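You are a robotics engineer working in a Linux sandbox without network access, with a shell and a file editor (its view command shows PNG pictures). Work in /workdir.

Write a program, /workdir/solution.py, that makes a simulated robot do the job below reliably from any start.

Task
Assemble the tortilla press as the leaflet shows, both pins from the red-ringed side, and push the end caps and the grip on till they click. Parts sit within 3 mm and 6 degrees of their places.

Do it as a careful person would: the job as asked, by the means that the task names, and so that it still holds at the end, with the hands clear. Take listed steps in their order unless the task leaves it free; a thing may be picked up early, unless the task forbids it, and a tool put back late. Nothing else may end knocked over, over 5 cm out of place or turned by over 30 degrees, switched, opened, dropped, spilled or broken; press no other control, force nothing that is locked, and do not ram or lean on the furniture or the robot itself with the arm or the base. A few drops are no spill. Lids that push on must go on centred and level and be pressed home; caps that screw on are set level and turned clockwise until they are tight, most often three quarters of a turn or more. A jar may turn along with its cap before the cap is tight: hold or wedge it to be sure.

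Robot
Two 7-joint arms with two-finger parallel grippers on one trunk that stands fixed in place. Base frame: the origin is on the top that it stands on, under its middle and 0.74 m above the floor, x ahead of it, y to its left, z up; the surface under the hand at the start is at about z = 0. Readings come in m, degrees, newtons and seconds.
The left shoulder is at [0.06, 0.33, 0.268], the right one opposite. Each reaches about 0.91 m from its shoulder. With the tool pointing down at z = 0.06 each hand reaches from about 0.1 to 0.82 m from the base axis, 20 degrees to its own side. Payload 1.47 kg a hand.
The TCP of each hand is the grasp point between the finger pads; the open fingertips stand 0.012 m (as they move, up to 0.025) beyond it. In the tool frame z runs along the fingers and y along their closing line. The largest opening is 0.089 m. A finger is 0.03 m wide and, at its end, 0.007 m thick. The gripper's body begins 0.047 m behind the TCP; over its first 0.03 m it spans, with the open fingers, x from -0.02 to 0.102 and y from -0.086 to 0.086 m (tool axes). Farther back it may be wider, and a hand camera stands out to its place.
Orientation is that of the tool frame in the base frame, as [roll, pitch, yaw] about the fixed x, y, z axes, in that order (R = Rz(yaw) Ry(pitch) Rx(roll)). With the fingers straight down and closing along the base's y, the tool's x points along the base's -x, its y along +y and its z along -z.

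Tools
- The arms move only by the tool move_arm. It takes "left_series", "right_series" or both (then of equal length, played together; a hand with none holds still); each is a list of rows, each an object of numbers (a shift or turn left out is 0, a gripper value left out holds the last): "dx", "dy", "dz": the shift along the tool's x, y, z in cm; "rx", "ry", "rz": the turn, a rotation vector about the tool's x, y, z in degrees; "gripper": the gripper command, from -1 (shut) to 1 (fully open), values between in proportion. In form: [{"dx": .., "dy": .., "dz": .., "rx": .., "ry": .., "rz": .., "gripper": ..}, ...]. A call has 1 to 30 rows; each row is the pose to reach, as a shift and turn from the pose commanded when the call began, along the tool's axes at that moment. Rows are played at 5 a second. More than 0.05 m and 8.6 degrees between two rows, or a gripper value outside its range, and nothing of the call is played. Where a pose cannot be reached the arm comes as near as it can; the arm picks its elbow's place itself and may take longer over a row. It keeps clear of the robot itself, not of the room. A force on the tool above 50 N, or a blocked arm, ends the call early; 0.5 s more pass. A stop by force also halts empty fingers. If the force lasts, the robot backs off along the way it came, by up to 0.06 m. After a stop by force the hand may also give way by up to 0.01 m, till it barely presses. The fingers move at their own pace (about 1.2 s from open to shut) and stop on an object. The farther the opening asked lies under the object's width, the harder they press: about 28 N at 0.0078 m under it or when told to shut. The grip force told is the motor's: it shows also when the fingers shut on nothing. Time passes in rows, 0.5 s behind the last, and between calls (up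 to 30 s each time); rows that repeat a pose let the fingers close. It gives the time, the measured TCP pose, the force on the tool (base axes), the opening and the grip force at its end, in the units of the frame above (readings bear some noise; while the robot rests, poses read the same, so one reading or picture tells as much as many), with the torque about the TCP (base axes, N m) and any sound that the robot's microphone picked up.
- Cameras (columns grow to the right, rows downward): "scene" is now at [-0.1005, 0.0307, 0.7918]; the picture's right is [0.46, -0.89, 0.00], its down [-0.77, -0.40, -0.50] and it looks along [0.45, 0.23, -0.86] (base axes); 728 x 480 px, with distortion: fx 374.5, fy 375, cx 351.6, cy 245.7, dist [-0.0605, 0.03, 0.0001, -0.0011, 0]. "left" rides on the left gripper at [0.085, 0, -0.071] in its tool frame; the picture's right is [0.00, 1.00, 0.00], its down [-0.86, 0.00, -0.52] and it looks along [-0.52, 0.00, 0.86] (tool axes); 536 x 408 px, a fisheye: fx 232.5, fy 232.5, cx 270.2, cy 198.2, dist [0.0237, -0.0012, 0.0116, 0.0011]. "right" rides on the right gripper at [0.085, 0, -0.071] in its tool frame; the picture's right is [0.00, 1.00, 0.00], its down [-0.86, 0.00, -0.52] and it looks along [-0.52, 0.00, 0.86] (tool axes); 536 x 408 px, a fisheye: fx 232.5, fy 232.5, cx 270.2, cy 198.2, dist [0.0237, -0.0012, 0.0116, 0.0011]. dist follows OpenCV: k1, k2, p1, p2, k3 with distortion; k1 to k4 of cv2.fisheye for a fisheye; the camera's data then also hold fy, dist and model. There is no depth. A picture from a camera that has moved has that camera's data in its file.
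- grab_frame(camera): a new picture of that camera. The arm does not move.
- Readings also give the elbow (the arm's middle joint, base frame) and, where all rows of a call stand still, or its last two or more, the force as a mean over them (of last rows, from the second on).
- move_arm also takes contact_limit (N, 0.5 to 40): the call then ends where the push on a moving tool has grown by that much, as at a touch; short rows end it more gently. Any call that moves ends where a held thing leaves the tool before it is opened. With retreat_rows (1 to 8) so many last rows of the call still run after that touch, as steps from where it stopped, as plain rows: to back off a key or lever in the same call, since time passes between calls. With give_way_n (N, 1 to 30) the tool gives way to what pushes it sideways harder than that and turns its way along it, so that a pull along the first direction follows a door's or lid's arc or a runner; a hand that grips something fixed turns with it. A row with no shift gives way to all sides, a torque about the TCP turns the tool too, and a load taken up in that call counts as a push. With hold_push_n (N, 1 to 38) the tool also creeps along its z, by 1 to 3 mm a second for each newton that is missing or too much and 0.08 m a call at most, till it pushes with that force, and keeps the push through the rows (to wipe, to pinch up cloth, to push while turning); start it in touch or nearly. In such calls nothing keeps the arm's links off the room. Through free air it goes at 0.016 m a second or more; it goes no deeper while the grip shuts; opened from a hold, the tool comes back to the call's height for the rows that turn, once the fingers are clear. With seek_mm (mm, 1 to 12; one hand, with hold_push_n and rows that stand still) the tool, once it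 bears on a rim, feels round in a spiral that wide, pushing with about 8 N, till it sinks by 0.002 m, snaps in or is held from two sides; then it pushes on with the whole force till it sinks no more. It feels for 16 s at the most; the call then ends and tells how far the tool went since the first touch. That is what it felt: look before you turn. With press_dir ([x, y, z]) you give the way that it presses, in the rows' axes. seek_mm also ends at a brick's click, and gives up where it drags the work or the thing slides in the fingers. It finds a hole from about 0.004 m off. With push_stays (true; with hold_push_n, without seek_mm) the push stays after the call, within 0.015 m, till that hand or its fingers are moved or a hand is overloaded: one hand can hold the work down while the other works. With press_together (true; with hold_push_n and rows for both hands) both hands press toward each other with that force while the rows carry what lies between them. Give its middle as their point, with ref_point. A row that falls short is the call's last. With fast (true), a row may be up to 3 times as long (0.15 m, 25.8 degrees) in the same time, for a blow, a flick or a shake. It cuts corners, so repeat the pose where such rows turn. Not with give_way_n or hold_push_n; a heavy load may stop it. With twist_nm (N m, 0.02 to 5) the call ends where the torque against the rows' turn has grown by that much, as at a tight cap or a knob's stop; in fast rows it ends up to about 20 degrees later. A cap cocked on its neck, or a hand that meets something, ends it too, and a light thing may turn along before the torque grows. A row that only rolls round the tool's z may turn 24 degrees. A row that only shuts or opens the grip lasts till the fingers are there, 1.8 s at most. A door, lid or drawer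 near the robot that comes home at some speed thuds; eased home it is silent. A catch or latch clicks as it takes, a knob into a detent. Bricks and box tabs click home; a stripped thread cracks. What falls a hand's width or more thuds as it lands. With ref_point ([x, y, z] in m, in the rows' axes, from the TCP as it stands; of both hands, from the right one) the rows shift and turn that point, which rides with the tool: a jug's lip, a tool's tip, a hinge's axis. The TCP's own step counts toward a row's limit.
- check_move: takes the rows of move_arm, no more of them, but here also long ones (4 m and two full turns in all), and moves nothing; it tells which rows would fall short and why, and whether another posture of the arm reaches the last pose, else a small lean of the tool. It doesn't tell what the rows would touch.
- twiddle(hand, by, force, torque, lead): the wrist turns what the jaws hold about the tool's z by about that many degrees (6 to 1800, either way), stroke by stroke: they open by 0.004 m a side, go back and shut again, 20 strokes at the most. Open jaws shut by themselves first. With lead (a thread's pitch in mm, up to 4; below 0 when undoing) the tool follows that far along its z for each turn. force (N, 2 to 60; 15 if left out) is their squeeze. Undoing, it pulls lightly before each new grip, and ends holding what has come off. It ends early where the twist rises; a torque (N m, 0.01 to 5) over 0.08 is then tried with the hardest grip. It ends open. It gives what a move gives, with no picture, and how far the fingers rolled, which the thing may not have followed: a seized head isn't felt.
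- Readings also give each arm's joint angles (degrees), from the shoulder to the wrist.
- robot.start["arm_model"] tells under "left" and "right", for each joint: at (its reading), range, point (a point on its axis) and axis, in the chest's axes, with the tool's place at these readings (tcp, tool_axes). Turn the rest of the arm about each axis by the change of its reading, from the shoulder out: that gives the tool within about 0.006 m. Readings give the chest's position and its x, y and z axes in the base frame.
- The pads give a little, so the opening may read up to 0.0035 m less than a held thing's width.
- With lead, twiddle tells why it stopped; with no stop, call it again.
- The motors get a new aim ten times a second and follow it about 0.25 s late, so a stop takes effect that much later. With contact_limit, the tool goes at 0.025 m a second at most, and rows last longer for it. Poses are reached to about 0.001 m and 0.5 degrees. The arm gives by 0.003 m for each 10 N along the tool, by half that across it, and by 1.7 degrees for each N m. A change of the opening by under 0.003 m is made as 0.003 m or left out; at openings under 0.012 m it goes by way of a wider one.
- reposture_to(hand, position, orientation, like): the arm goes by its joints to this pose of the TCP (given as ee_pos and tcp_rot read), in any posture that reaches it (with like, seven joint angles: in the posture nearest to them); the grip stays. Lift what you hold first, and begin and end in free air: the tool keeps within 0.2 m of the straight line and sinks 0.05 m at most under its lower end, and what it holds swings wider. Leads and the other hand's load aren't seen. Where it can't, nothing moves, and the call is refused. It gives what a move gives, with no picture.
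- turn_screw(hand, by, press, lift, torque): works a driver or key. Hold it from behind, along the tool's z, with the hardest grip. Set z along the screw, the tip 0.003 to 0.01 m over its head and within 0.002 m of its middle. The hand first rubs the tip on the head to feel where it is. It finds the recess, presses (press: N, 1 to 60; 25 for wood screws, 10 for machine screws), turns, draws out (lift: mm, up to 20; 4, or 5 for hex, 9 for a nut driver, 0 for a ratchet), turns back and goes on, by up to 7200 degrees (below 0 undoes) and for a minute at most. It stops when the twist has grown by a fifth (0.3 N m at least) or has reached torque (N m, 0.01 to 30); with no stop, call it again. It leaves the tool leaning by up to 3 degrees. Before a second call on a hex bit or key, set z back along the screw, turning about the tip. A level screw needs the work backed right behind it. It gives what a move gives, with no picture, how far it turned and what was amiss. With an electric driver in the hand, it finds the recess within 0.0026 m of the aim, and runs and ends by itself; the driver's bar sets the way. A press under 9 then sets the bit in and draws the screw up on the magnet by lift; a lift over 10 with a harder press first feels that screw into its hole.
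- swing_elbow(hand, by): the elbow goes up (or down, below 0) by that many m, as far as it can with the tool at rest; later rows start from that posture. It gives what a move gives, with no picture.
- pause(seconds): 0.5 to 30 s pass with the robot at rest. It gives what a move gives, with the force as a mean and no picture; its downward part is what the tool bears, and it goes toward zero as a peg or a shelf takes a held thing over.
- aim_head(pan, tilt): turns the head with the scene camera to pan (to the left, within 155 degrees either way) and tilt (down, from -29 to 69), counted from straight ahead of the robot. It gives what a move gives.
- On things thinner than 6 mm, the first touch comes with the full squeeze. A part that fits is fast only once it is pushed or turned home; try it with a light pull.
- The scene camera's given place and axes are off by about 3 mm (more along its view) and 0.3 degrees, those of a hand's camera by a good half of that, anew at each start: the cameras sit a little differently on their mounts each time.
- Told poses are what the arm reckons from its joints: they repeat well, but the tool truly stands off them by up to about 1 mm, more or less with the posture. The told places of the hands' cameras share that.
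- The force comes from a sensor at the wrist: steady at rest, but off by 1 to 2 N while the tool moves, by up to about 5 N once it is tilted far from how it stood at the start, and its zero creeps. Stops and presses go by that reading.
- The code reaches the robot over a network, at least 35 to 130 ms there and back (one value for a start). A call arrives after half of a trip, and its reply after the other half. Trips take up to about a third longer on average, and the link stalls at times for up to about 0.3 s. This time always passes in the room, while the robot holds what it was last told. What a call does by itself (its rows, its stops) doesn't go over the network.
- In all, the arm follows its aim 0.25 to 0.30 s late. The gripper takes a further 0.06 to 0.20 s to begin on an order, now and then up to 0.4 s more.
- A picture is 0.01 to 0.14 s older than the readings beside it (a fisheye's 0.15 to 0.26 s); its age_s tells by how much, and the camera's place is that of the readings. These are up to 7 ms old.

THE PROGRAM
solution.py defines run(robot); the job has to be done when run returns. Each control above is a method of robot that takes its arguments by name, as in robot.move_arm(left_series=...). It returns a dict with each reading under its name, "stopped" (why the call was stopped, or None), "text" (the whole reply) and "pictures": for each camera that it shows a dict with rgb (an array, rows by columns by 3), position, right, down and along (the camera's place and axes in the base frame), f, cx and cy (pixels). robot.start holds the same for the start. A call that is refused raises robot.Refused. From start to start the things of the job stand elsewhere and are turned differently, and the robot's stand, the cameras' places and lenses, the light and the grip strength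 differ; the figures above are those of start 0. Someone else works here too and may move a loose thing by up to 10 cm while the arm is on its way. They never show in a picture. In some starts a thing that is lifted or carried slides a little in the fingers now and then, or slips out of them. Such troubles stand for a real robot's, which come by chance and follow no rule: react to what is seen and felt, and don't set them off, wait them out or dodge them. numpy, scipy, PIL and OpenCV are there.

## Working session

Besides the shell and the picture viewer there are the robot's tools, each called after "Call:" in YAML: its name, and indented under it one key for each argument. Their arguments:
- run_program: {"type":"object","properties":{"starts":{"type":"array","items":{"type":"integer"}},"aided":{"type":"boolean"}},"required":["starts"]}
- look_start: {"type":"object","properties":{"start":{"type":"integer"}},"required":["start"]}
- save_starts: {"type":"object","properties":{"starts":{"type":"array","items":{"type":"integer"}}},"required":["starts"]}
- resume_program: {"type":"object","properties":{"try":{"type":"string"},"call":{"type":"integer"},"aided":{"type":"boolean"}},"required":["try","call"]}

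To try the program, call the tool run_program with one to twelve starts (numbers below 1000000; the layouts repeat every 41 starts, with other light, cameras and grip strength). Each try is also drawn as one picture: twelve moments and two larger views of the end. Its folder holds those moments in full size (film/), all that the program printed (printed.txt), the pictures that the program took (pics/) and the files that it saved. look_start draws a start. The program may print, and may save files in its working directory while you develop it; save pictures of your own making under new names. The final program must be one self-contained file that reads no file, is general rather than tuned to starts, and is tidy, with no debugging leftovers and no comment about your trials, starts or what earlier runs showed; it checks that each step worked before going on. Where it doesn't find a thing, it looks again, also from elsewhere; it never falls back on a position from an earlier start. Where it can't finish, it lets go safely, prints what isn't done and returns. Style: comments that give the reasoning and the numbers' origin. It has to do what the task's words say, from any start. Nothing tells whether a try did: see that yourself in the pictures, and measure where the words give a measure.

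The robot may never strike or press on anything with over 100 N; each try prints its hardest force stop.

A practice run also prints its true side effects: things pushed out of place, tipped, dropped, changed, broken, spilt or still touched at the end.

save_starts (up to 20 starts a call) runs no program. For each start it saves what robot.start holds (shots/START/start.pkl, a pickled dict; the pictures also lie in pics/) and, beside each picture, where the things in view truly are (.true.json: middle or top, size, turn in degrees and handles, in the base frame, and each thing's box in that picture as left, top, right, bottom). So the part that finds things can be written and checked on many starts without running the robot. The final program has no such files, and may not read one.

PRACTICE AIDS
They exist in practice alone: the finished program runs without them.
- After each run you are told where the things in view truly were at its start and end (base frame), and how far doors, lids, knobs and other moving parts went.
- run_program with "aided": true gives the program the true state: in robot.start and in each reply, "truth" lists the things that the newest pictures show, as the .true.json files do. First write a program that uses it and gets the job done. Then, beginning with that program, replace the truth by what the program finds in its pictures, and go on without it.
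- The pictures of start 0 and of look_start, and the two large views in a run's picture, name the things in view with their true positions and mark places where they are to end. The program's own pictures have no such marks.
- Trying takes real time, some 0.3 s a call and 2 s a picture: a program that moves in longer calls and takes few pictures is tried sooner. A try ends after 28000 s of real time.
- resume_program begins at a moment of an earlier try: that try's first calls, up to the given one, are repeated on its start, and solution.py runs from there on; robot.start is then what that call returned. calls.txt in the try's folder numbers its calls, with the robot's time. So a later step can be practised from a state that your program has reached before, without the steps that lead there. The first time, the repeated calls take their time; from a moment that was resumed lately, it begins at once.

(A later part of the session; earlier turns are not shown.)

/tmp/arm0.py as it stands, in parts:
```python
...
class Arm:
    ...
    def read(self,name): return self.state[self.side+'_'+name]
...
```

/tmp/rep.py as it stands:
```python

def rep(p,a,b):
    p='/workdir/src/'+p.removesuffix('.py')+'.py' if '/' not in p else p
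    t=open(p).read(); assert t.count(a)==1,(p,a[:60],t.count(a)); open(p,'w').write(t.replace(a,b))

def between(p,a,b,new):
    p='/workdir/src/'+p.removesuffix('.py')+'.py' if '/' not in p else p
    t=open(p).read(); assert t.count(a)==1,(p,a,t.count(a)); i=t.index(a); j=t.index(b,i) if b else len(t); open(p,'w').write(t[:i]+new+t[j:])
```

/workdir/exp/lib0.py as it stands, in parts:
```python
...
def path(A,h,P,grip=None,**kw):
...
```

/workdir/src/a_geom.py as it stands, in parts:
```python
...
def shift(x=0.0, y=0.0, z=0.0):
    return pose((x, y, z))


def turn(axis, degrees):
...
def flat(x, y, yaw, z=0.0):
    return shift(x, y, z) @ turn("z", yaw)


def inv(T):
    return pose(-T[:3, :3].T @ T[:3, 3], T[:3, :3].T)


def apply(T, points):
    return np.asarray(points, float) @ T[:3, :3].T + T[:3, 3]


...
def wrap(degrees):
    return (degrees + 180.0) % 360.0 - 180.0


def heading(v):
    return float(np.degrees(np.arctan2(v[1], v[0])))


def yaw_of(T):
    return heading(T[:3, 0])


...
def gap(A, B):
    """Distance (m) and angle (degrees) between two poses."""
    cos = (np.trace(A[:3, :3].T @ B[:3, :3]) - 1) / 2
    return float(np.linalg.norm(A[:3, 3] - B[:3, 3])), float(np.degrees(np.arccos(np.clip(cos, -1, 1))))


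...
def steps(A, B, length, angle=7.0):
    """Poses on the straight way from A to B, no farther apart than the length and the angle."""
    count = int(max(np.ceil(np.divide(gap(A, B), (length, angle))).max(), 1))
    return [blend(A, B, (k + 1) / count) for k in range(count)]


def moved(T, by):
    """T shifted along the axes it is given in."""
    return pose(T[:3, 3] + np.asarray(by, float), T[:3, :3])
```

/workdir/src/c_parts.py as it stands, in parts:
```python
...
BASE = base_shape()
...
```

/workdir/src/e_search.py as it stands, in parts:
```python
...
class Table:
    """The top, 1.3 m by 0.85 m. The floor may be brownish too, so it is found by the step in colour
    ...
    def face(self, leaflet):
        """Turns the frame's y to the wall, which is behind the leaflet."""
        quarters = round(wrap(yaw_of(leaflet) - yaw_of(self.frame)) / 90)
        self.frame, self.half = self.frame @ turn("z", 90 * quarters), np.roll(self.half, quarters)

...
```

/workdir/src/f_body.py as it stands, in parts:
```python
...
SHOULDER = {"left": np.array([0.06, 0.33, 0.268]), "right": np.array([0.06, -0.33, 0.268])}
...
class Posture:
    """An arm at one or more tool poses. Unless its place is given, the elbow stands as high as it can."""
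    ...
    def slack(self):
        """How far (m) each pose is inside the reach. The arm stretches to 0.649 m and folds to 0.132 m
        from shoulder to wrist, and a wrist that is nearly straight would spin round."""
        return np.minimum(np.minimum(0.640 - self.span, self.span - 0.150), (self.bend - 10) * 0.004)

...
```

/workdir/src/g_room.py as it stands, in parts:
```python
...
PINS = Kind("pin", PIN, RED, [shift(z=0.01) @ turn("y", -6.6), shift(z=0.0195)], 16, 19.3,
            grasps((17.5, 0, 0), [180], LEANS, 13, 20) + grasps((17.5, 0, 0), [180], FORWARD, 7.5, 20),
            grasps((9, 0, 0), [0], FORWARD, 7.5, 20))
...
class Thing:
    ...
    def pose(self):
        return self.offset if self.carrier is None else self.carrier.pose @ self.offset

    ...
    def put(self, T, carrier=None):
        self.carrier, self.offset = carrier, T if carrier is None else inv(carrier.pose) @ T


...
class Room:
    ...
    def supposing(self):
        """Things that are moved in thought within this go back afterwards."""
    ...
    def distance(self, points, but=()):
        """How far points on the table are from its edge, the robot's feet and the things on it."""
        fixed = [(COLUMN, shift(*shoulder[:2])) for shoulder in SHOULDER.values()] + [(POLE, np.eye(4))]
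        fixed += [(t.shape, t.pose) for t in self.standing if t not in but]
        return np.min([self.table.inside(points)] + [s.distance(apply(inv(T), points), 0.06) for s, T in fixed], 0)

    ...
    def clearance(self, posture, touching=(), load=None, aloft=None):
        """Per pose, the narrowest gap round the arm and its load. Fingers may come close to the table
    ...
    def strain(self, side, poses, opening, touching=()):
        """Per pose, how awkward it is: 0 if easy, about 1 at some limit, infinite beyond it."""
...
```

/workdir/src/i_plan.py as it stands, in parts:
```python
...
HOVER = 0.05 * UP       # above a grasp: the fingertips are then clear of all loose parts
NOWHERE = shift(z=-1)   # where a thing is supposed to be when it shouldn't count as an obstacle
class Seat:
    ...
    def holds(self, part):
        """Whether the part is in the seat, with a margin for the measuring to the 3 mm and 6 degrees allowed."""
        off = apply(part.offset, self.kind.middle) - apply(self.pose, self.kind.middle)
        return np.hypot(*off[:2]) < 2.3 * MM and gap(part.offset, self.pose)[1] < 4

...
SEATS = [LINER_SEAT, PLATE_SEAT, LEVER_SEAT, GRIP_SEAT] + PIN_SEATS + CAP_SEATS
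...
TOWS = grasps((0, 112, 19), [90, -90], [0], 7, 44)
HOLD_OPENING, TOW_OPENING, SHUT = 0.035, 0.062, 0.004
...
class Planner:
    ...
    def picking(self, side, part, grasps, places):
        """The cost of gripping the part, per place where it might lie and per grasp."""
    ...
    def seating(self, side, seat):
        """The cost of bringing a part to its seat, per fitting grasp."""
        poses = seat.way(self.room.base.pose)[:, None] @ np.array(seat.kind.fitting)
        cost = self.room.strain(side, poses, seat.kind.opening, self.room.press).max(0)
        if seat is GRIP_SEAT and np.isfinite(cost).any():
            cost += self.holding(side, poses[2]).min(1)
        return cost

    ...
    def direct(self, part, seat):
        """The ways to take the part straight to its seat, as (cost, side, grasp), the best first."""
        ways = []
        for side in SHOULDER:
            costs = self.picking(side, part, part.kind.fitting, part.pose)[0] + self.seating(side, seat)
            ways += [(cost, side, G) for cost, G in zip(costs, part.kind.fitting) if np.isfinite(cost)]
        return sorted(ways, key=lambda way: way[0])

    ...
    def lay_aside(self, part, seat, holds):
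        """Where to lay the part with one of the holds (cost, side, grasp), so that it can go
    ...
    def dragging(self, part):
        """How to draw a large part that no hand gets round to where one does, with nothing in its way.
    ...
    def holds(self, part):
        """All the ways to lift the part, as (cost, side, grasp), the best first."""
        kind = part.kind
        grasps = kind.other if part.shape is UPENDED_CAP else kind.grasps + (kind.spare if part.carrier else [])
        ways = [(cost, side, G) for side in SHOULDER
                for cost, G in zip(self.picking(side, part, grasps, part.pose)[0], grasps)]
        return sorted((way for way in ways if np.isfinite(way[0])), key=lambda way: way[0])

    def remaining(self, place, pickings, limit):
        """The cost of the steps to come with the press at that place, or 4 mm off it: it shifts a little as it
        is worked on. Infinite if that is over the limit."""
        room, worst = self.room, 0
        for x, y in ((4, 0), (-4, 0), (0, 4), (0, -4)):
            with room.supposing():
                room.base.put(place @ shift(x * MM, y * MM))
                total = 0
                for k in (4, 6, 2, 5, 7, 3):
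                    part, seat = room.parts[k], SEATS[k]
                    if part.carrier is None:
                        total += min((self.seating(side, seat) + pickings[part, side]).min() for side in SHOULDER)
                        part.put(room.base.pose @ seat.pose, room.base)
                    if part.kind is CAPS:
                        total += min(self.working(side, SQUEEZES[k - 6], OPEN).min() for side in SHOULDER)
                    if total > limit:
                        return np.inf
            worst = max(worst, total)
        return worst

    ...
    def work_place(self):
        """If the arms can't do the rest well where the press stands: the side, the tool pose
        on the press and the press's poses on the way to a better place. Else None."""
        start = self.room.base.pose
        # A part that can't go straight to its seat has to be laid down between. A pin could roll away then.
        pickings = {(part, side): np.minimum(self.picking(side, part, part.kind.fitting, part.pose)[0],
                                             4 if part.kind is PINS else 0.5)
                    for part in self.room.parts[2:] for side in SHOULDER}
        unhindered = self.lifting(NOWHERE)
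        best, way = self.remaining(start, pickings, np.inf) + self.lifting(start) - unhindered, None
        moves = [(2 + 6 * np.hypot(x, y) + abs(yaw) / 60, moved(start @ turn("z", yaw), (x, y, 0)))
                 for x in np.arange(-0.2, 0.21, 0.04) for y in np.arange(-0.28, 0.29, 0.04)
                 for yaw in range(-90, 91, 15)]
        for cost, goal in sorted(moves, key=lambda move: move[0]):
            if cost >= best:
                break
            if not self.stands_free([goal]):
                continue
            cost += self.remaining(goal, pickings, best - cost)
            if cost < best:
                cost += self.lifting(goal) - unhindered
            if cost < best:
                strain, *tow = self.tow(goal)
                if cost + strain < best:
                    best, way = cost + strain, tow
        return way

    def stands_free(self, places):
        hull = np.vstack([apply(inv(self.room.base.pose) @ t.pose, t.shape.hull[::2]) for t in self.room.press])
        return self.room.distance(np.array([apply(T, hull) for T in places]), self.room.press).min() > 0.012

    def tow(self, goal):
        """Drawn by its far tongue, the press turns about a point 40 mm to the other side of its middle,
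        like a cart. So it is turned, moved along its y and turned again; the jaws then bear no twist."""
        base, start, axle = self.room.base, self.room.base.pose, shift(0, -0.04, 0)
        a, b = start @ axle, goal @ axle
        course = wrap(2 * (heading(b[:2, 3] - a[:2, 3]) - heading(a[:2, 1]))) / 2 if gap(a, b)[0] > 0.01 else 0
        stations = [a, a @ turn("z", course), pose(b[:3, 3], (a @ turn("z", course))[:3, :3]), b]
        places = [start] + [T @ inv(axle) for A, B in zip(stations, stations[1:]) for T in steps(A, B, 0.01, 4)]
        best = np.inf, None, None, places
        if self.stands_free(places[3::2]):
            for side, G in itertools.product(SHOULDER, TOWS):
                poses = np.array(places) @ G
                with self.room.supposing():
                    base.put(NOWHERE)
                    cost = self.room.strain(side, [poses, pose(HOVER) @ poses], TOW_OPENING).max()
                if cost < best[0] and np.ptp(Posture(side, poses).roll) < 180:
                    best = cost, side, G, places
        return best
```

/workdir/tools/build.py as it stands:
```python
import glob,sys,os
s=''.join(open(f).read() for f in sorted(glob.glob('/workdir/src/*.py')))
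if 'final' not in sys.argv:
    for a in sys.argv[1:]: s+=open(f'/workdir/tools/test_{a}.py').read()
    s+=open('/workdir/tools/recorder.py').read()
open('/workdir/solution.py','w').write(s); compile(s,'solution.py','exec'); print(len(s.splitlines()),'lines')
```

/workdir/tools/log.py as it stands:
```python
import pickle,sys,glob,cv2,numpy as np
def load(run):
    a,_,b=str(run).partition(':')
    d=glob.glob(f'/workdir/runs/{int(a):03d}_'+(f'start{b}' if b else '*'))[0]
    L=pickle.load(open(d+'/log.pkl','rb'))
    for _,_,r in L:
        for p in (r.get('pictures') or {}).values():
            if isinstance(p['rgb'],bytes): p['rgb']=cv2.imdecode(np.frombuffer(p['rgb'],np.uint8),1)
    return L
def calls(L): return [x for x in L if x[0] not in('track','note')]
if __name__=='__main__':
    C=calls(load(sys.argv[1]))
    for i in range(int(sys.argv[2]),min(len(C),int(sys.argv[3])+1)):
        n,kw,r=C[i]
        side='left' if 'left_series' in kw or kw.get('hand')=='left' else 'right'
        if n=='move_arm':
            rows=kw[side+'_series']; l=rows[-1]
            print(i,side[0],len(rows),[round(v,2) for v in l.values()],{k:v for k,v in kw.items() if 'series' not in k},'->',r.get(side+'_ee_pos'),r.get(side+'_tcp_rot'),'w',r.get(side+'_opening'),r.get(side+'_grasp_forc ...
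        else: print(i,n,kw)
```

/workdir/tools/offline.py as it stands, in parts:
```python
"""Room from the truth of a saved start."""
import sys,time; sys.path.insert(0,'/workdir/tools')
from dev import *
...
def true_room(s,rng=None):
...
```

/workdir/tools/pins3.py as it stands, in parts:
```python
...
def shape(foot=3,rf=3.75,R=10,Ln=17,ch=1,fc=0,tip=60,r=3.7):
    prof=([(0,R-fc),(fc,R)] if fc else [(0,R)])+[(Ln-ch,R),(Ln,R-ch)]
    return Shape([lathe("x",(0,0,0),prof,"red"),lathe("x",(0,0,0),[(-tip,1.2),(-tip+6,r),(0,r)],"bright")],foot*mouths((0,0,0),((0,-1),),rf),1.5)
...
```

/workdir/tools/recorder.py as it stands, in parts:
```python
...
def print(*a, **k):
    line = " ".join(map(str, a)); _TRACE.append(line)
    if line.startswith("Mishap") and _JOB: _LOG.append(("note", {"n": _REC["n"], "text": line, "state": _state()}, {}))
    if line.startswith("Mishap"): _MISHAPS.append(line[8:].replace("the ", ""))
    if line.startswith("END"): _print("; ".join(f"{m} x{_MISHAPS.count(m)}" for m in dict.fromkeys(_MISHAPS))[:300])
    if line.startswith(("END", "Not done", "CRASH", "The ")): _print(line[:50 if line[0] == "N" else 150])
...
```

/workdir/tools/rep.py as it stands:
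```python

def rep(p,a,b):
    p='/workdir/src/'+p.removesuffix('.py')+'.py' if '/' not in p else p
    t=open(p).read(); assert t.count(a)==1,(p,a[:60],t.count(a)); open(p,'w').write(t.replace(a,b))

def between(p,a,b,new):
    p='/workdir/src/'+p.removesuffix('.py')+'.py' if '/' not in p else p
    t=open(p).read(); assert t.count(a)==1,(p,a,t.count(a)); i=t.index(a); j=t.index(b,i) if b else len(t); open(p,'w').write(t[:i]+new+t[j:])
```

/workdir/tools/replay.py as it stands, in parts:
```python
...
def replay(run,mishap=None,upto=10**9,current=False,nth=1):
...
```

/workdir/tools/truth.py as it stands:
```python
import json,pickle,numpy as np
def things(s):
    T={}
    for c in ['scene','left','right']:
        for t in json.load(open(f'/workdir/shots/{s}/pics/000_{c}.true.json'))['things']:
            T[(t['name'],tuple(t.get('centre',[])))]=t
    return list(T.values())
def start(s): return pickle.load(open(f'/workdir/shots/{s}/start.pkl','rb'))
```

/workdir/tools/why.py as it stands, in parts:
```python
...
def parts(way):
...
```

View /workdir/runs/049_start20/film.png

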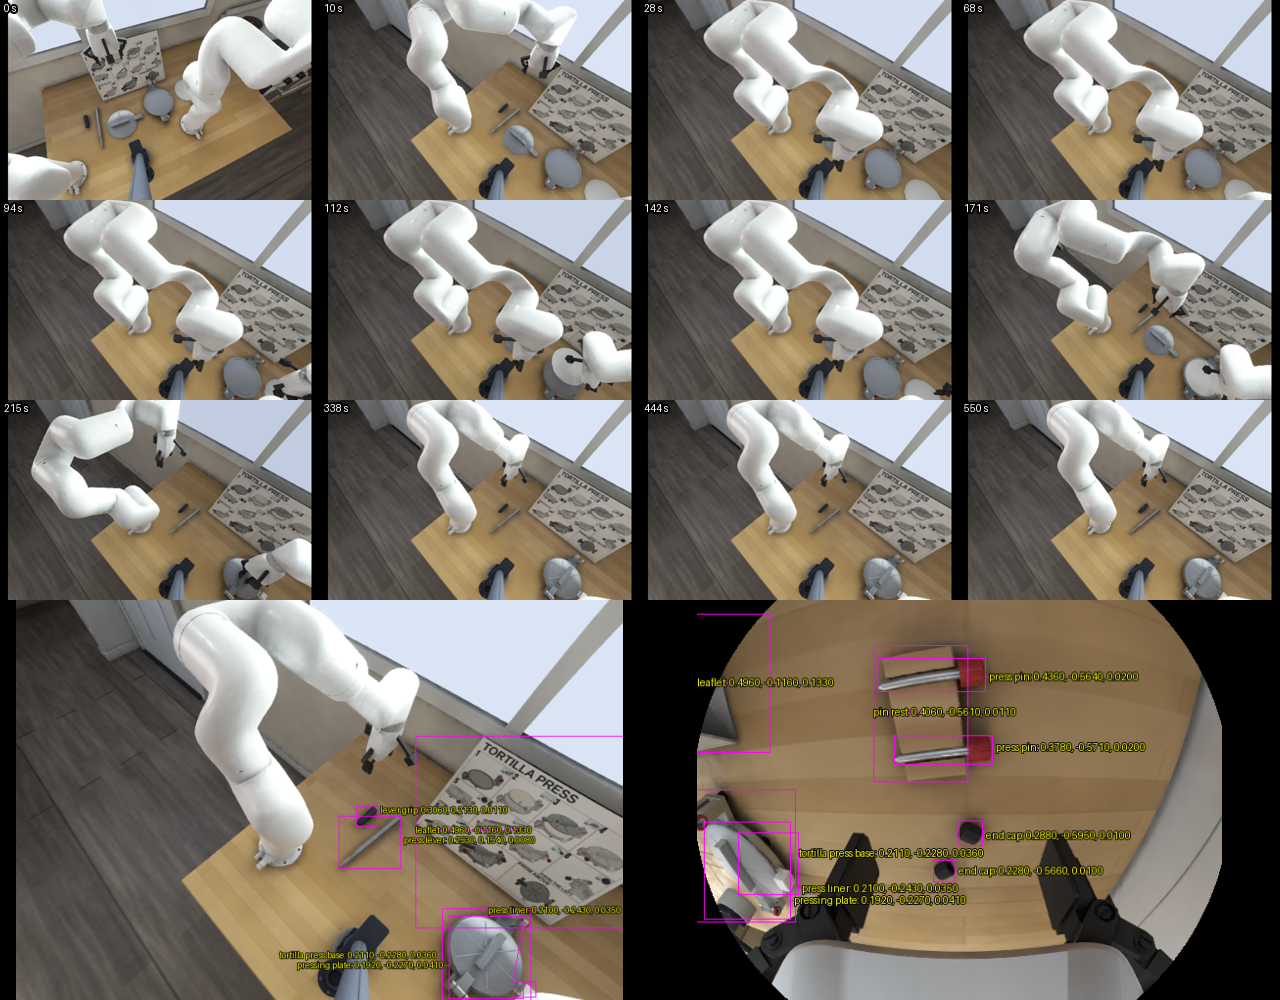

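```bash
cd /workdir; export OMP_NUM_THREADS=1 OPENBLAS_NUM_THREADS=1; cat tools/replay.py; cat > /tmp/t4.py <<'E'
import sys; sys.path.insert(0,'/workdir/tools')
from offline import *
room=true_room(20); pl=Planner(room); print(room.table.frame[:2,3],yaw_of(room.table.frame),room.table.half)
room.base.put(flat(.2119,-.2274,-95))
for k in (0,1): room.parts[k].put(room.base.pose@SEATS[k].pose,room.base)
print('free at start',pl.stands_free([room.base.pose]))
hull = np.vstack([apply(t.pose, t.shape.hull[::2]) for t in room.press]); print(room.distance(hull,room.press).min())
for side in SHOULDER:
    for G in TOWS:
        T=room.base.pose@G; P=Posture(side,[T,pose(HOVER)@T],TOW_OPENING)
        with room.supposing():
            room.base.put(NOWHERE); print(side,round(yaw_of(T)),room.strain(side,[T,pose(HOVER)@T],TOW_OPENING),P.slack(),room.clearance(P),P.roll)
E
python3 /tmp/t4.py
```

```text
"""Replays a run's calls to its own solution.py (or the current src). Stops at the k-th Mishap made; gives the frames."""
import sys,glob; sys.path.insert(0,'/workdir/tools')
from log import *
class Stop(BaseException): pass
class Fake:
    class Refused(Exception): pass
    def __init__(s,C,upto): s.C,s.k,s.start,s.upto=C,0,C[0][2],upto
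    def __getattr__(s,name):
        def call(**kw):
            s.k+=1
            if s.k>=len(s.C) or s.k>s.upto: raise Stop('end')
            if s.C[s.k][0]!=name: raise Stop(f'diverged at {s.k}: {name} vs {s.C[s.k][0]}')
            if 'refused' in s.C[s.k][2]: raise s.Refused(s.C[s.k][2]['refused'])
            return s.C[s.k][2]
        return call
def replay(run,mishap=None,upto=10**9,current=False,nth=1):
    a,b=run.split(':'); ns={'__name__':'sol'}
    src=''.join(open(f).read() for f in sorted(glob.glob('/workdir/src/*.py'))) if current else open(f'/workdir/runs/{int(a):03d}_start{b}/solution.py').read().split('# ---- development only')[0]
    exec(compile(src,'sol','exec'),ns); ns['print']=lambda *a,**k:None
    count=[0]
    def init(self,text):
        Exception.__init__(self,text)
        if mishap and mishap in text and not {'view','retire'}&{f.function for f in __import__('inspect').stack(0)}:
            count[0]+=1
            if count[0]==nth: raise Stop(text)
    ns['Mishap'].__init__=init
    robot=Fake(calls(load(run)),upto); job=ns['Job'](robot); frames={}
    try: job.assemble()
    except Stop as e:
        print('stopped at call',robot.k,e); tb=e.__traceback__
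        while tb: frames[tb.tb_frame.f_code.co_name]=dict(tb.tb_frame.f_locals); tb=tb.tb_next
    np.set_printoptions(precision=3,suppress=True,linewidth=200)
    return ns,job,frames
[ 0.216 -0.198] -90.0 [0.657 0.429]
free at start True
0.028371571513159347
left -5 [0.066 0.   ] [0.09  0.087] [0.013 0.037] [60.083 60.083]
left 175 [0. 0.] [0.09  0.087] [0.039 0.039] [-119.917 -119.917]
right -5 [0.066 0.   ] [0.054 0.063] [0.013 0.037] [-24.411 -24.411]
right 175 [0.001 0.001] [0.054 0.063] [0.039 0.039] [155.589 155.589]
```

```bash
cd /workdir; export OMP_NUM_THREADS=1 OPENBLAS_NUM_THREADS=1; cat > /tmp/t4.py <<'E'
import sys; sys.path.insert(0,'/workdir/tools')
from replay import *
import time
ns,job,fr=replay('49:20',upto=137) if 0 else (None,None,None)
from offline import *
L=pickle.load(open('/workdir/runs/049_start20/log.pkl','rb'))
st=[e for e in L if e[0]=='note' and 'no hand' in e[1]['text']][0][1]['state']
room=Room(); room.table=Table.__new__(Table); room.table.frame,room.table.half=st['table']
for t,(n,T,c,i) in zip([room.leaflet,room.rest,room.base]+room.parts,st['things']):
    t.put(T,room.base if c=='base' else None); print(n,T[:2,3],round(yaw_of(T)))
room.table.face(room.leaflet.pose)
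pl=Planner(room); start=room.base.pose
pickings = {(part, side): np.minimum(pl.picking(side, part, part.kind.fitting, part.pose)[0], 4 if part.kind is PINS else 0.5) for part in room.parts[2:] for side in SHOULDER}
t0=time.time(); good=[]; nfree=0
for x in np.arange(-.2,.21,.04):
  for y in np.arange(-.28,.29,.04):
    for yaw in range(-90,91,15):
        goal=moved(start@turn('z',yaw),(x,y,0))
        if not pl.stands_free([goal]): continue
        nfree+=1
        c=pl.remaining(goal,pickings,np.inf)
        if np.isfinite(c):
            s,side,G,places=pl.tow(goal); good.append((c,x,y,yaw,pl.stands_free(places[3::2]),s))
print(nfree,time.time()-t0)
for g in sorted(good): print(np.round(g,2))
E
python3 /tmp/t4.py
```

```text
leaflet [ 0.492 -0.112] -90
pin rest [ 0.41  -0.589] -84
base [ 0.21  -0.228] -95
liner [ 0.211 -0.227] -95
plate [ 0.211 -0.228] -95
lever [0.364 0.142] -96
grip [0.342 0.213] 0
pin [ 0.439 -0.586] -83
pin [ 0.381 -0.592] -84
cap [ 0.284 -0.602] -122
cap [ 0.233 -0.573] -55
456 126.99371004104614
[  0.35   0.08   0.2  -90.     0.      inf]
[  0.39   0.08   0.2  -75.     0.      inf]
[  0.47   0.08   0.16 -75.     0.      inf]
[  0.48   0.04   0.2  -75.     0.      inf]
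[  0.6    0.04   0.2  -90.     0.      inf]
[  0.62   0.08   0.16 -90.     0.      inf]
[  0.64   0.08   0.12 -90.     0.      inf]
[  0.7    0.04   0.16 -90.     0.      inf]
[  0.77   0.04   0.16 -75.     0.      inf]
[  0.81   0.     0.2  -90.     0.      inf]
[  0.82   0.08   0.08 -90.     0.      inf]
[  0.88   0.08   0.12 -75.     0.      inf]
[ 0.93  0.04  0.2  90.    0.     inf]
[ 0.93  0.    0.24 90.    0.     inf]
[  0.93   0.04   0.24 -75.     0.      inf]
[  0.95   0.08  -0.04 -60.     0.      inf]
[  0.96   0.04   0.12 -75.     0.      inf]
[  0.96   0.08  -0.16 -90.     0.      inf]
[ 0.97  0.    0.24 75.    0.     inf]
[ 0.99 -0.04  0.24 90.    0.     inf]
[  1.03   0.     0.24 -90.     0.      inf]
[ 1.03  0.04 -0.12 90.    0.     inf]
[  1.05   0.04   0.04 -60.     0.      inf]
[  1.1    0.04   0.04 -45.     0.      inf]
[  1.1    0.08   0.   -75.     0.      inf]
[  1.11   0.04   0.24 -60.     0.      inf]
[  1.12   0.08  -0.04 -75.     0.      inf]
[  1.12   0.     0.04 -45.     0.      inf]
[  1.13   0.08  -0.12 -90.     0.      inf]
[  1.13   0.04   0.   -60.     0.      inf]
[  1.15   0.08   0.08 -75.     0.      inf]
[  1.15   0.04   0.08 -30.     0.      inf]
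[  1.15   0.08  -0.08 -75.     0.      inf]
[  1.16   0.     0.24 -75.     0.      inf]
[  1.18   0.08   0.04 -75.     0.      inf]
[  1.31   0.08   0.04 -90.     0.      inf]
[  1.33   0.04   0.2  -60.     0.      inf]
[  1.37   0.08  -0.12 -75.     0.      inf]
[ 1.38  0.04 -0.16 90.    0.     inf]
[  1.39   0.04   0.08 -45.     0.      inf]
[ 1.43  0.    0.2  90.    0.     inf]
[ 1.45  0.04  0.16 90.    0.     inf]
[  1.46   0.08  -0.08 -90.     0.      inf]
[ 1.51  0.04 -0.16 75.    0.     inf]
[ 1.52  0.04 -0.2  60.    0.     inf]
[  1.53   0.04   0.08 -75.     0.      inf]
[  1.56   0.04   0.08 -60.     0.      inf]
[  1.57   0.04   0.04 -30.     0.      inf]
[  1.58   0.04   0.16 -60.     0.      inf]
[ 1.59  0.04 -0.08 90.    0.     inf]
[  1.6    0.08  -0.04 -90.     0.      inf]
[  1.62   0.08  -0.2  -90.     0.      inf]
[  1.62   0.04   0.12 -90.     0.      inf]
[ 1.63  0.    0.24 60.    0.     inf]
[  1.71   0.08   0.2  -60.     0.      inf]
[ 1.73  0.04  0.2  75.    0.     inf]
[  1.76   0.08   0.08 -60.     0.      inf]
[  1.77   0.08   0.12 -60.     0.      inf]
[  1.79   0.08   0.16 -60.     0.      inf]
[  1.83   0.04   0.12 -60.     0.      inf]
[  1.84   0.04   0.   -45.     0.      inf]
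[  1.84   0.     0.2  -75.     0.      inf]
[  1.86   0.08   0.04 -60.     0.      inf]
[  1.87  -0.04   0.24 -75.     0.      inf]
[  1.89   0.04  -0.04 -75.     0.      inf]
[  1.89   0.04   0.04 -75.     0.      inf]
[  1.95   0.08   0.   -90.     0.      inf]
[  1.96   0.08  -0.08 -60.     0.      inf]
[ 1.97  0.04  0.12 90.    0.     inf]
[  1.99   0.04   0.08 -15.     0.      inf]
[ 2.05  0.    0.2  75.    0.     inf]
[ 2.07  0.    0.16 90.    0.     inf]
[  2.08   0.04  -0.04 -60.     0.      inf]
[ 2.11 -0.04  0.2  90.    0.     inf]
[  2.16   0.04   0.   -75.     0.      inf]
[  2.17   0.08  -0.16 -75.     0.      inf]
[ 2.19 -0.04  0.24 75.    0.     inf]
[  2.24   0.08   0.24 -60.     0.      inf]
[ 2.3  0.   0.2 60.   0.   inf]
[ 2.31 -0.04  0.2  75.    0.     inf]
[ 2.48  0.04 -0.12 75.    0.     inf]
[  2.48   0.04   0.24 -45.     0.      inf]
[ 2.49  0.   -0.2  60.    0.     inf]
[ 2.58  0.08 -0.2  45.    0.     inf]
[  2.62   0.04  -0.12 -90.     0.      inf]
[  2.67   0.04   0.12 -15.     0.      inf]
[ 2.72  0.04  0.16 75.    0.     inf]
[ 2.85  0.    0.16 60.    0.     inf]
[ 2.9  0.  -0.2 75.   0.   inf]
[  2.95   0.08   0.   -60.     0.      inf]
[ 3.08  0.    0.16 75.    0.     inf]
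[ 3.23  0.04  0.08 90.    0.     inf]
[ 3.3  -0.04  0.2  60.    0.     inf]
[ 3.37  0.04  0.12 75.    0.     inf]
[  5.69   0.04   0.12 -45.     0.      inf]
[ 5.75  0.    0.2  45.    0.     inf]
```

```bash
cd /workdir; export OMP_NUM_THREADS=1 OPENBLAS_NUM_THREADS=1; cat > /tmp/e.py <<'E'
exec(open('/workdir/tools/rep.py').read())
rep('i_plan','if total > limit:','if total >= limit:')
between('i_plan','    def tow(self, goal):',None,'''    def tow(self, goal):
        """Drawn by its far tongue, the press turns about a point 40 mm to the other side of its middle,
        like a cart. So it is turned, moved along its y and turned again; the jaws then bear no twist.
        Where it has no room to turn, it is first moved ahead or back."""
        base, start, axle = self.room.base, self.room.base.pose, shift(0, -0.04, 0)
        best = np.inf, None, None, None
        for lead in (0, 0.04, -0.04, 0.08, -0.08):
            a, b = start @ shift(0, lead) @ axle, goal @ axle
            course = wrap(2 * (heading(b[:2, 3] - a[:2, 3]) - heading(a[:2, 1]))) / 2 if gap(a, b)[0] > 0.01 else 0
            turned = a @ turn("z", course)
            stations = [start @ axle, a, turned, pose(b[:3, 3], turned[:3, :3]), b]
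            places = [T @ inv(axle) for A, B in zip(stations, stations[1:]) for T in steps(A, B, 0.01, 4)]
            if not self.stands_free(places[3::2]):
                continue
            for side, G in itertools.product(SHOULDER, TOWS):
                poses = np.array(places) @ G
                with self.room.supposing():
                    base.put(NOWHERE)
                    cost = self.room.strain(side, [poses, pose(HOVER) @ poses], TOW_OPENING).max() + 10 * abs(lead)
                if cost < best[0] and np.ptp(Posture(side, poses).roll) < 180:
                    best = cost, side, G, [start] + places
            if np.isfinite(best[0]):
                break
        return best
''')
E
python3 /tmp/e.py; cat > tools/moved_base.py <<'E'
"""How often a base that is moved by 3 to 10 cm leaves no plan."""
import sys; sys.path.insert(0,'/workdir/tools')
from offline import *
half,N=int(sys.argv[1]),int(sys.argv[2]); seed=int(sys.argv[3]) if len(sys.argv)>3 else 0; cases=[]
for s in range(half,41,2):
    rng=np.random.default_rng(s+100*seed)
    try: room=true_room(s)
    except (IndexError,ValueError): print('skip',s); continue
    pl=Planner(room); T0=room.base.pose; n=0; out=[]
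    for _ in range(300):
        a,d=rng.uniform(0,2*np.pi),rng.uniform(.03,.1)
        T=shift(d*np.cos(a),d*np.sin(a))@T0@turn('z',rng.uniform(-8,8)); room.base.put(T)
        pts=apply(T,BASE.hull)
        if room.distance(np.vstack([pts,(pts+pts.mean(0))/2]),[room.base]).min()<.008: continue
        t=time.time(); note=''
        with room.supposing():
            for k in (0,1):
                part=room.parts[k]
                if not pl.direct(part,SEATS[k]):
                    h=pl.holds(part); note+=part.name[0]+('+' if h and pl.lay_aside(part,SEATS[k],h[:8]) else '!')
                part.put(T@SEATS[k].pose,room.base)
            w=pl.work_place()
            pickings = {(part, side): np.minimum(pl.picking(side, part, part.kind.fitting, part.pose)[0], 4 if part.kind is PINS else 0.5) for part in room.parts[2:] for side in SHOULDER}
            c=pl.remaining(T if w is None else w[2][-1],pickings,np.inf)
        out.append('%s%s%.1f/%.0fs'%(note,'' if w is None else 'T',c,time.time()-t))
        if '!' in note or not np.isfinite(c): cases.append((s,T,note,c))
        n+=1
        if n==N: break
    print(s,*out,flush=True)
    pickle.dump(cases,open(f'/tmp/moved{half}.pkl','wb'))
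E
(python3 tools/moved_base.py 0 8 > /tmp/mb0.txt 2>&1 &) ; (python3 tools/moved_base.py 1 8 > /tmp/mb1.txt 2>&1 &); sleep 560; cat /tmp/mb0.txt /tmp/mb1.txt
```

```text
0 T0.3/11s T0.3/10s 1.4/1s 2.5/2s 2.3/1s 2.0/1s T0.3/9s T0.3/19s
2 1.1/1s 0.9/1s T0.8/14s 1.6/1s l!T0.7/17s 1.4/1s T0.7/12s 0.8/1s
4 T0.5/6s T0.2/17s T1.1/50s T0.2/17s T0.1/15s T0.1/13s T0.2/6s T0.1/18s
6 T0.8/4s T0.4/28s T1.6/82s T0.5/3s T1.2/74s T0.6/24s T0.6/4s T0.6/28s
8 0.7/1s 1.2/1s 1.1/1s 1.3/1s 0.6/1s 1.3/1s T0.7/11s 1.7/1s
1 T0.6/24s 0.8/1s 0.8/1s 1.3/1s 1.4/1s 1.2/1s 1.2/1s 0.5/1s
3 T0.7/21s T1.1/19s T0.7/8s T0.8/59s T1.4/104s T0.7/6s T1.0/6s T1.2/6s
5 2.4/1s T0.4/5s T0.3/5s 2.8/1s l!T0.4/17s 2.8/1s T0.4/9s 3.7/11s
7 T0.7/9s T1.0/39s T0.8/12s T0.8/14s T0.9/17s T0.8/12s T1.3/96s T0.9/13s
```

```bash
cd /workdir; cat > /tmp/e.py <<'E'
exec(open('/workdir/tools/rep.py').read())
rep('i_plan','for k in (4, 6, 2, 5, 7, 3):','for k in (0, 1, 4, 6, 2, 5, 7, 3):')
rep('i_plan','for part in self.room.parts[2:] for side in SHOULDER}','for part in self.room.parts for side in SHOULDER}')
E
python3 /tmp/e.py; sed -i 's/for part in room.parts\[2:\] for side/for part in room.parts for side/' tools/moved_base.py; sleep 570; cat /tmp/mb0.txt /tmp/mb1.txt | tail -n +1 | sort -n | tail -n +10
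```

```text
9 T0.4/32s T0.8/46s T0.5/17s T1.1/39s T0.9/9s T1.2/20s T0.4/9s T4.9/109s
10 2.6/2s T0.6/11s T0.3/14s T0.1/7s T0.2/30s T0.2/8s T0.7/12s T0.6/37s
11 T0.5/28s T0.5/9s T0.5/9s 2.3/1s T0.5/14s T1.2/75s 3.7/12s T0.5/8s
12 2.3/1s T0.9/13s T0.9/31s T1.2/15s T0.8/10s T1.5/132s T0.9/9s T0.8/13s
13 T0.5/16s T0.5/7s T0.5/15s T0.4/22s 3.0/4s 1.0/1s T0.2/8s T1.1/44s
14 T0.2/22s 3.3/4s l!T0.4/28s T0.3/22s T0.3/13s 3.0/3s 3.1/3s T0.3/19s
15 3.1/4s 2.8/2s T0.8/11s T0.8/12s 2.6/1s 3.1/4s 1.0/1s 2.0/1s
16 1.0/1s 1.2/1s T0.8/7s T1.0/6s 0.8/1s p!1.0/1s T0.8/4s 0.9/1s
17 1.5/1s 2.1/1s 2.5/1s 0.6/1s 1.2/1s 1.3/1s T0.5/10s 0.4/1s
```

```bash
sleep 575; cat /tmp/mb0.txt /tmp/mb1.txt | sort -n | tail -n +17
```

```text
16 1.0/1s 1.2/1s T0.8/7s T1.0/6s 0.8/1s p!1.0/1s T0.8/4s 0.9/1s
17 1.5/1s 2.1/1s 2.5/1s 0.6/1s 1.2/1s 1.3/1s T0.5/10s 0.4/1s
18 T0.2/11s T0.3/118s T0.3/11s T0.2/9s T0.6/9s T0.3/19s 3.2/4s T0.3/10s
19 2.5/1s p+T1.0/58s T0.6/11s T0.6/8s 2.3/1s T0.7/10s 2.4/1s p+T0.6/33s
20 T1.3/20s T1.3/11s T1.7/25s T1.7/16s l!T1.1/14s T0.9/52s T1.0/8s T1.5/18s
21 1.7/1s 2.0/1s 2.4/1s 1.0/1s 2.9/4s 1.0/1s T0.9/18s T0.9/18s
22 0.4/1s 1.2/1s 1.3/1s 0.7/1s 0.4/1s 2.0/1s 1.1/1s 1.6/1s
23 T0.6/10s T1.1/36s T0.6/14s T0.6/14s T0.7/16s T0.6/10s T0.6/13s T1.2/80s
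24 T0.1/18s T0.1/22s 2.7/2s 1.8/1s 3.1/5s T0.3/8s T0.1/11s 1.9/1s
25 1.0/1s 1.5/1s 1.5/1s 2.9/5s 1.0/1s T0.4/9s 1.9/1s 1.5/1s
26 T0.2/20s l!2.3/1s T0.2/8s 2.9/3s T0.2/14s T0.5/12s T0.2/7s T0.2/6s
27 2.3/1s T1.6/25s 2.7/2s T1.5/24s 3.0/3s T1.5/31s 1.7/1s 2.7/2s
28 l!1.1/1s 1.5/1s l!1.0/1s 1.7/1s 1.6/1s 2.0/1s T0.8/18s 2.0/1s
29 0.3/1s 0.5/1s 0.3/1s 0.4/1s 0.3/1s 1.6/1s 1.4/1s 0.7/1s
30 T1.9/18s T1.5/16s T1.7/17s 2.3/1s 3.0/2s T1.3/24s T1.6/14s T1.4/14s
31 3.4/5s T0.3/6s 2.9/2s T0.3/7s T0.4/20s T0.3/9s T0.3/14s 1.5/1s
32 0.5/1s 0.9/2s 1.6/1s T0.5/12s 1.9/1s 0.8/1s 1.0/1s 1.3/1s
34 T0.6/13s 1.6/1s 0.8/1s 0.7/1s 0.7/1s 1.2/1s T0.7/11s 1.3/1s
```

```bash
sleep 575; cat /tmp/mb0.txt /tmp/mb1.txt | sort -n | tail -n +17; pgrep -f moved_base
```

```text
16 1.0/1s 1.2/1s T0.8/7s T1.0/6s 0.8/1s p!1.0/1s T0.8/4s 0.9/1s
17 1.5/1s 2.1/1s 2.5/1s 0.6/1s 1.2/1s 1.3/1s T0.5/10s 0.4/1s
18 T0.2/11s T0.3/118s T0.3/11s T0.2/9s T0.6/9s T0.3/19s 3.2/4s T0.3/10s
19 2.5/1s p+T1.0/58s T0.6/11s T0.6/8s 2.3/1s T0.7/10s 2.4/1s p+T0.6/33s
20 T1.3/20s T1.3/11s T1.7/25s T1.7/16s l!T1.1/14s T0.9/52s T1.0/8s T1.5/18s
21 1.7/1s 2.0/1s 2.4/1s 1.0/1s 2.9/4s 1.0/1s T0.9/18s T0.9/18s
22 0.4/1s 1.2/1s 1.3/1s 0.7/1s 0.4/1s 2.0/1s 1.1/1s 1.6/1s
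23 T0.6/10s T1.1/36s T0.6/14s T0.6/14s T0.7/16s T0.6/10s T0.6/13s T1.2/80s
24 T0.1/18s T0.1/22s 2.7/2s 1.8/1s 3.1/5s T0.3/8s T0.1/11s 1.9/1s
25 1.0/1s 1.5/1s 1.5/1s 2.9/5s 1.0/1s T0.4/9s 1.9/1s 1.5/1s
26 T0.2/20s l!2.3/1s T0.2/8s 2.9/3s T0.2/14s T0.5/12s T0.2/7s T0.2/6s
27 2.3/1s T1.6/25s 2.7/2s T1.5/24s 3.0/3s T1.5/31s 1.7/1s 2.7/2s
28 l!1.1/1s 1.5/1s l!1.0/1s 1.7/1s 1.6/1s 2.0/1s T0.8/18s 2.0/1s
29 0.3/1s 0.5/1s 0.3/1s 0.4/1s 0.3/1s 1.6/1s 1.4/1s 0.7/1s
30 T1.9/18s T1.5/16s T1.7/17s 2.3/1s 3.0/2s T1.3/24s T1.6/14s T1.4/14s
31 3.4/5s T0.3/6s 2.9/2s T0.3/7s T0.4/20s T0.3/9s T0.3/14s 1.5/1s
32 0.5/1s 0.9/2s 1.6/1s T0.5/12s 1.9/1s 0.8/1s 1.0/1s 1.3/1s
33 T1.2/50s T0.7/60s 2.9/4s T0.6/15s T0.6/35s 2.0/1s T0.7/29s T1.0/37s
34 T0.6/13s 1.6/1s 0.8/1s 0.7/1s 0.7/1s 1.2/1s T0.7/11s 1.3/1s
35 1.7/1s T0.8/20s 2.2/1s 2.0/1s 1.6/2s T0.8/21s 1.1/1s 3.1/3s
36 1.9/1s T0.7/12s T0.9/21s 1.8/1s l!T0.7/36s T0.7/21s 2.9/3s 3.3/5s
37 3.4/11s 2.8/3s 1.2/1s 1.5/1s 3.2/4s 1.6/1s 1.3/1s T1.3/24s
38 T1.0/16s T1.0/19s T0.7/17s 2.0/1s T1.0/17s T1.1/16s 3.0/3s 2.6/2s
39 T0.7/20s T1.1/62s T0.7/35s T0.6/9s T0.7/56s T0.6/12s 2.2/1s T0.7/45s
40 1.3/1s 1.5/2s 1.4/1s 1.4/1s 1.4/2s 1.3/1s 1.3/1s 1.4/1s
```

```bash
cd /workdir; export OMP_NUM_THREADS=1 OPENBLAS_NUM_THREADS=1; cat > /tmp/t5.py <<'E'
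import sys; sys.path.insert(0,'/workdir/tools')
from offline import *
for s,T,note,c in pickle.load(open(f'/tmp/moved{sys.argv[1]}.pkl','rb')):
    room=true_room(s); pl=Planner(room); room.base.put(T); out=[]; t=time.time()
    for k in (0,1):
        part=room.parts[k]
        def way():
            h=pl.holds(part)
            return 'direct' if pl.direct(part,SEATS[k]) else 'aside' if h and pl.lay_aside(part,SEATS[k],h[:8]) else f'none(holds {len(h)}, seating {min(pl.seating(sd,SEATS[k]).min() for sd in SHOULDER):.1f})'
        w=way(); out.append(part.name+' '+w)
        if w.startswith('none'):
            tow=pl.work_place()
            if tow: room.base.put(tow[2][-1]); out.append('tow %.0fmm %.0fdeg -> '%(gap(T,room.base.pose)[0]*1000,gap(T,room.base.pose)[1])+way())
            else: out.append('NO TOW'); out.append('drag %s'%(pl.dragging(part) is not None))
        part.put(room.base.pose@SEATS[k].pose,room.base)
    print(s,note,*out,'%.0fs'%(time.time()-t),sep=' | ',flush=True)
E
python3 /tmp/t5.py 0 > /tmp/o0 2>&1 & python3 /tmp/t5.py 1 > /tmp/o1 2>&1; wait; cat /tmp/o0 /tmp/o1
```

```text
2 | l! | liner none(holds 0, seating 0.2) | tow 80mm 30deg -> direct | plate direct | 32s
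14 | l! | liner none(holds 0, seating 0.2) | tow 89mm 60deg -> direct | plate direct | 38s
16 | p! | liner direct | plate none(holds 0, seating 0.0) | NO TOW | drag True | 215s
20 | l! | liner none(holds 4, seating inf) | NO TOW | drag True | plate direct | 9s
26 | l! | liner none(holds 0, seating 0.1) | tow 57mm 15deg -> direct | plate direct | 12s
28 | l! | liner none(holds 0, seating 0.0) | tow 40mm 0deg -> direct | plate direct | 12s
28 | l! | liner none(holds 0, seating 0.0) | tow 40mm 0deg -> direct | plate direct | 9s
36 | l! | liner none(holds 0, seating 0.2) | tow 89mm 75deg -> direct | plate direct | 33s
5 | l! | liner none(holds 0, seating 0.2) | tow 80mm 75deg -> direct | plate direct | 23s
```

```bash
cd /workdir; python3 tools/build.py; cat tools/endcheck.py; cat tools/capstat.py
```

```text
2493 lines
"""stdin: start; base x y yaw; liner x y z yaw; plate; lever; pin; pin; grip; cap; cap (mm). Prints errors in the press's frame."""
import sys,numpy as np
NOM=[('liner',[(16.5,0,35)]),('plate',[(0,-20,41)]),('lever',[(0,2,62)]),('pin',[(1,-115,38.5),(1,115,61.5)]),('pin',[(1,-115,38.5),(1,115,61.5)]),
     ('grip',[(0,-97,62)]),('cap',[(-32.5,-115,38.5),(-32.5,115,61.5)]),('cap',[(-32.5,-115,38.5),(-32.5,115,61.5)])]
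for line in sys.stdin:
    if not line.strip(): continue
    s,b,*parts=[list(map(float,x.split())) for x in line.split(';')]
    best=None
    for d in (-.5,-.25,0,.25,.5):   # the base's turn is told in whole degrees
        a=np.radians(b[2]+d); R=np.array([[np.cos(a),-np.sin(a),0],[np.sin(a),np.cos(a),0],[0,0,1]])
        es=[min((R.T@(np.array(p[:3])-[*b[:2],0])-np.array(q) for q in noms),key=np.linalg.norm) for (n,noms),p in zip(NOM,parts)]
        c=sum(es[k][0]**2 for k in (3,4))
        if best is None or c<best[0]: best=c,es
    print(int(s[0]),' '.join(f"{n} {np.linalg.norm(e):.1f}"+(f"/{(p[3]-b[2]+180)%360-180:.0f}°" if len(p)>3 else '') for (n,_),e,p in zip(NOM,best[1],parts)))
import glob,re,sys,numpy as np,collections
seqs=[]
for f in sorted(g for p in sys.argv[1:] for g in glob.glob(f'/workdir/runs/{p}*/trace.txt')):
    L=open(f).read().splitlines(); seated=0; cur=[]
    for i,l in enumerate(L):
        m=re.search(r'seated pin \w+ \((\S+)',l)
        if m: seated=float(m[1])
        if 'short by' in l and i+1<len(L) and 'track pin' in L[i+1] and 'held' not in L[i+1] and 'track cap held' in ' '.join(L[max(0,i-8):i]):
            s=float(l.split()[-1]); d=float(re.search(r'd=\((\S+)',L[i+1])[1])
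            cur.append((round(s+d+seated,1),s,re.search(r' ([lr]) lim=5 F=(\[.*\])',L[i-1]) and re.search(r' ([lr]) lim=5 F=(\[.*\])',L[i-1])[2]))
        if 'click_cap' in l and cur: seqs.append((f.split('/')[3],cur)); cur=[]
if __name__=='__main__':
    v=np.array([c[0][0] for _,c in seqs]); print(len(v),'first tries'); print(dict(zip(np.arange(0,12,.5).tolist(),np.histogram(v,np.arange(0,12.5,.5))[0].tolist())))
    for n,c in seqs:
        if len(c)>1 or c[0][0]>4.9: print(n,[x[0] for x in c],c[0][1:],end=' | ')
```

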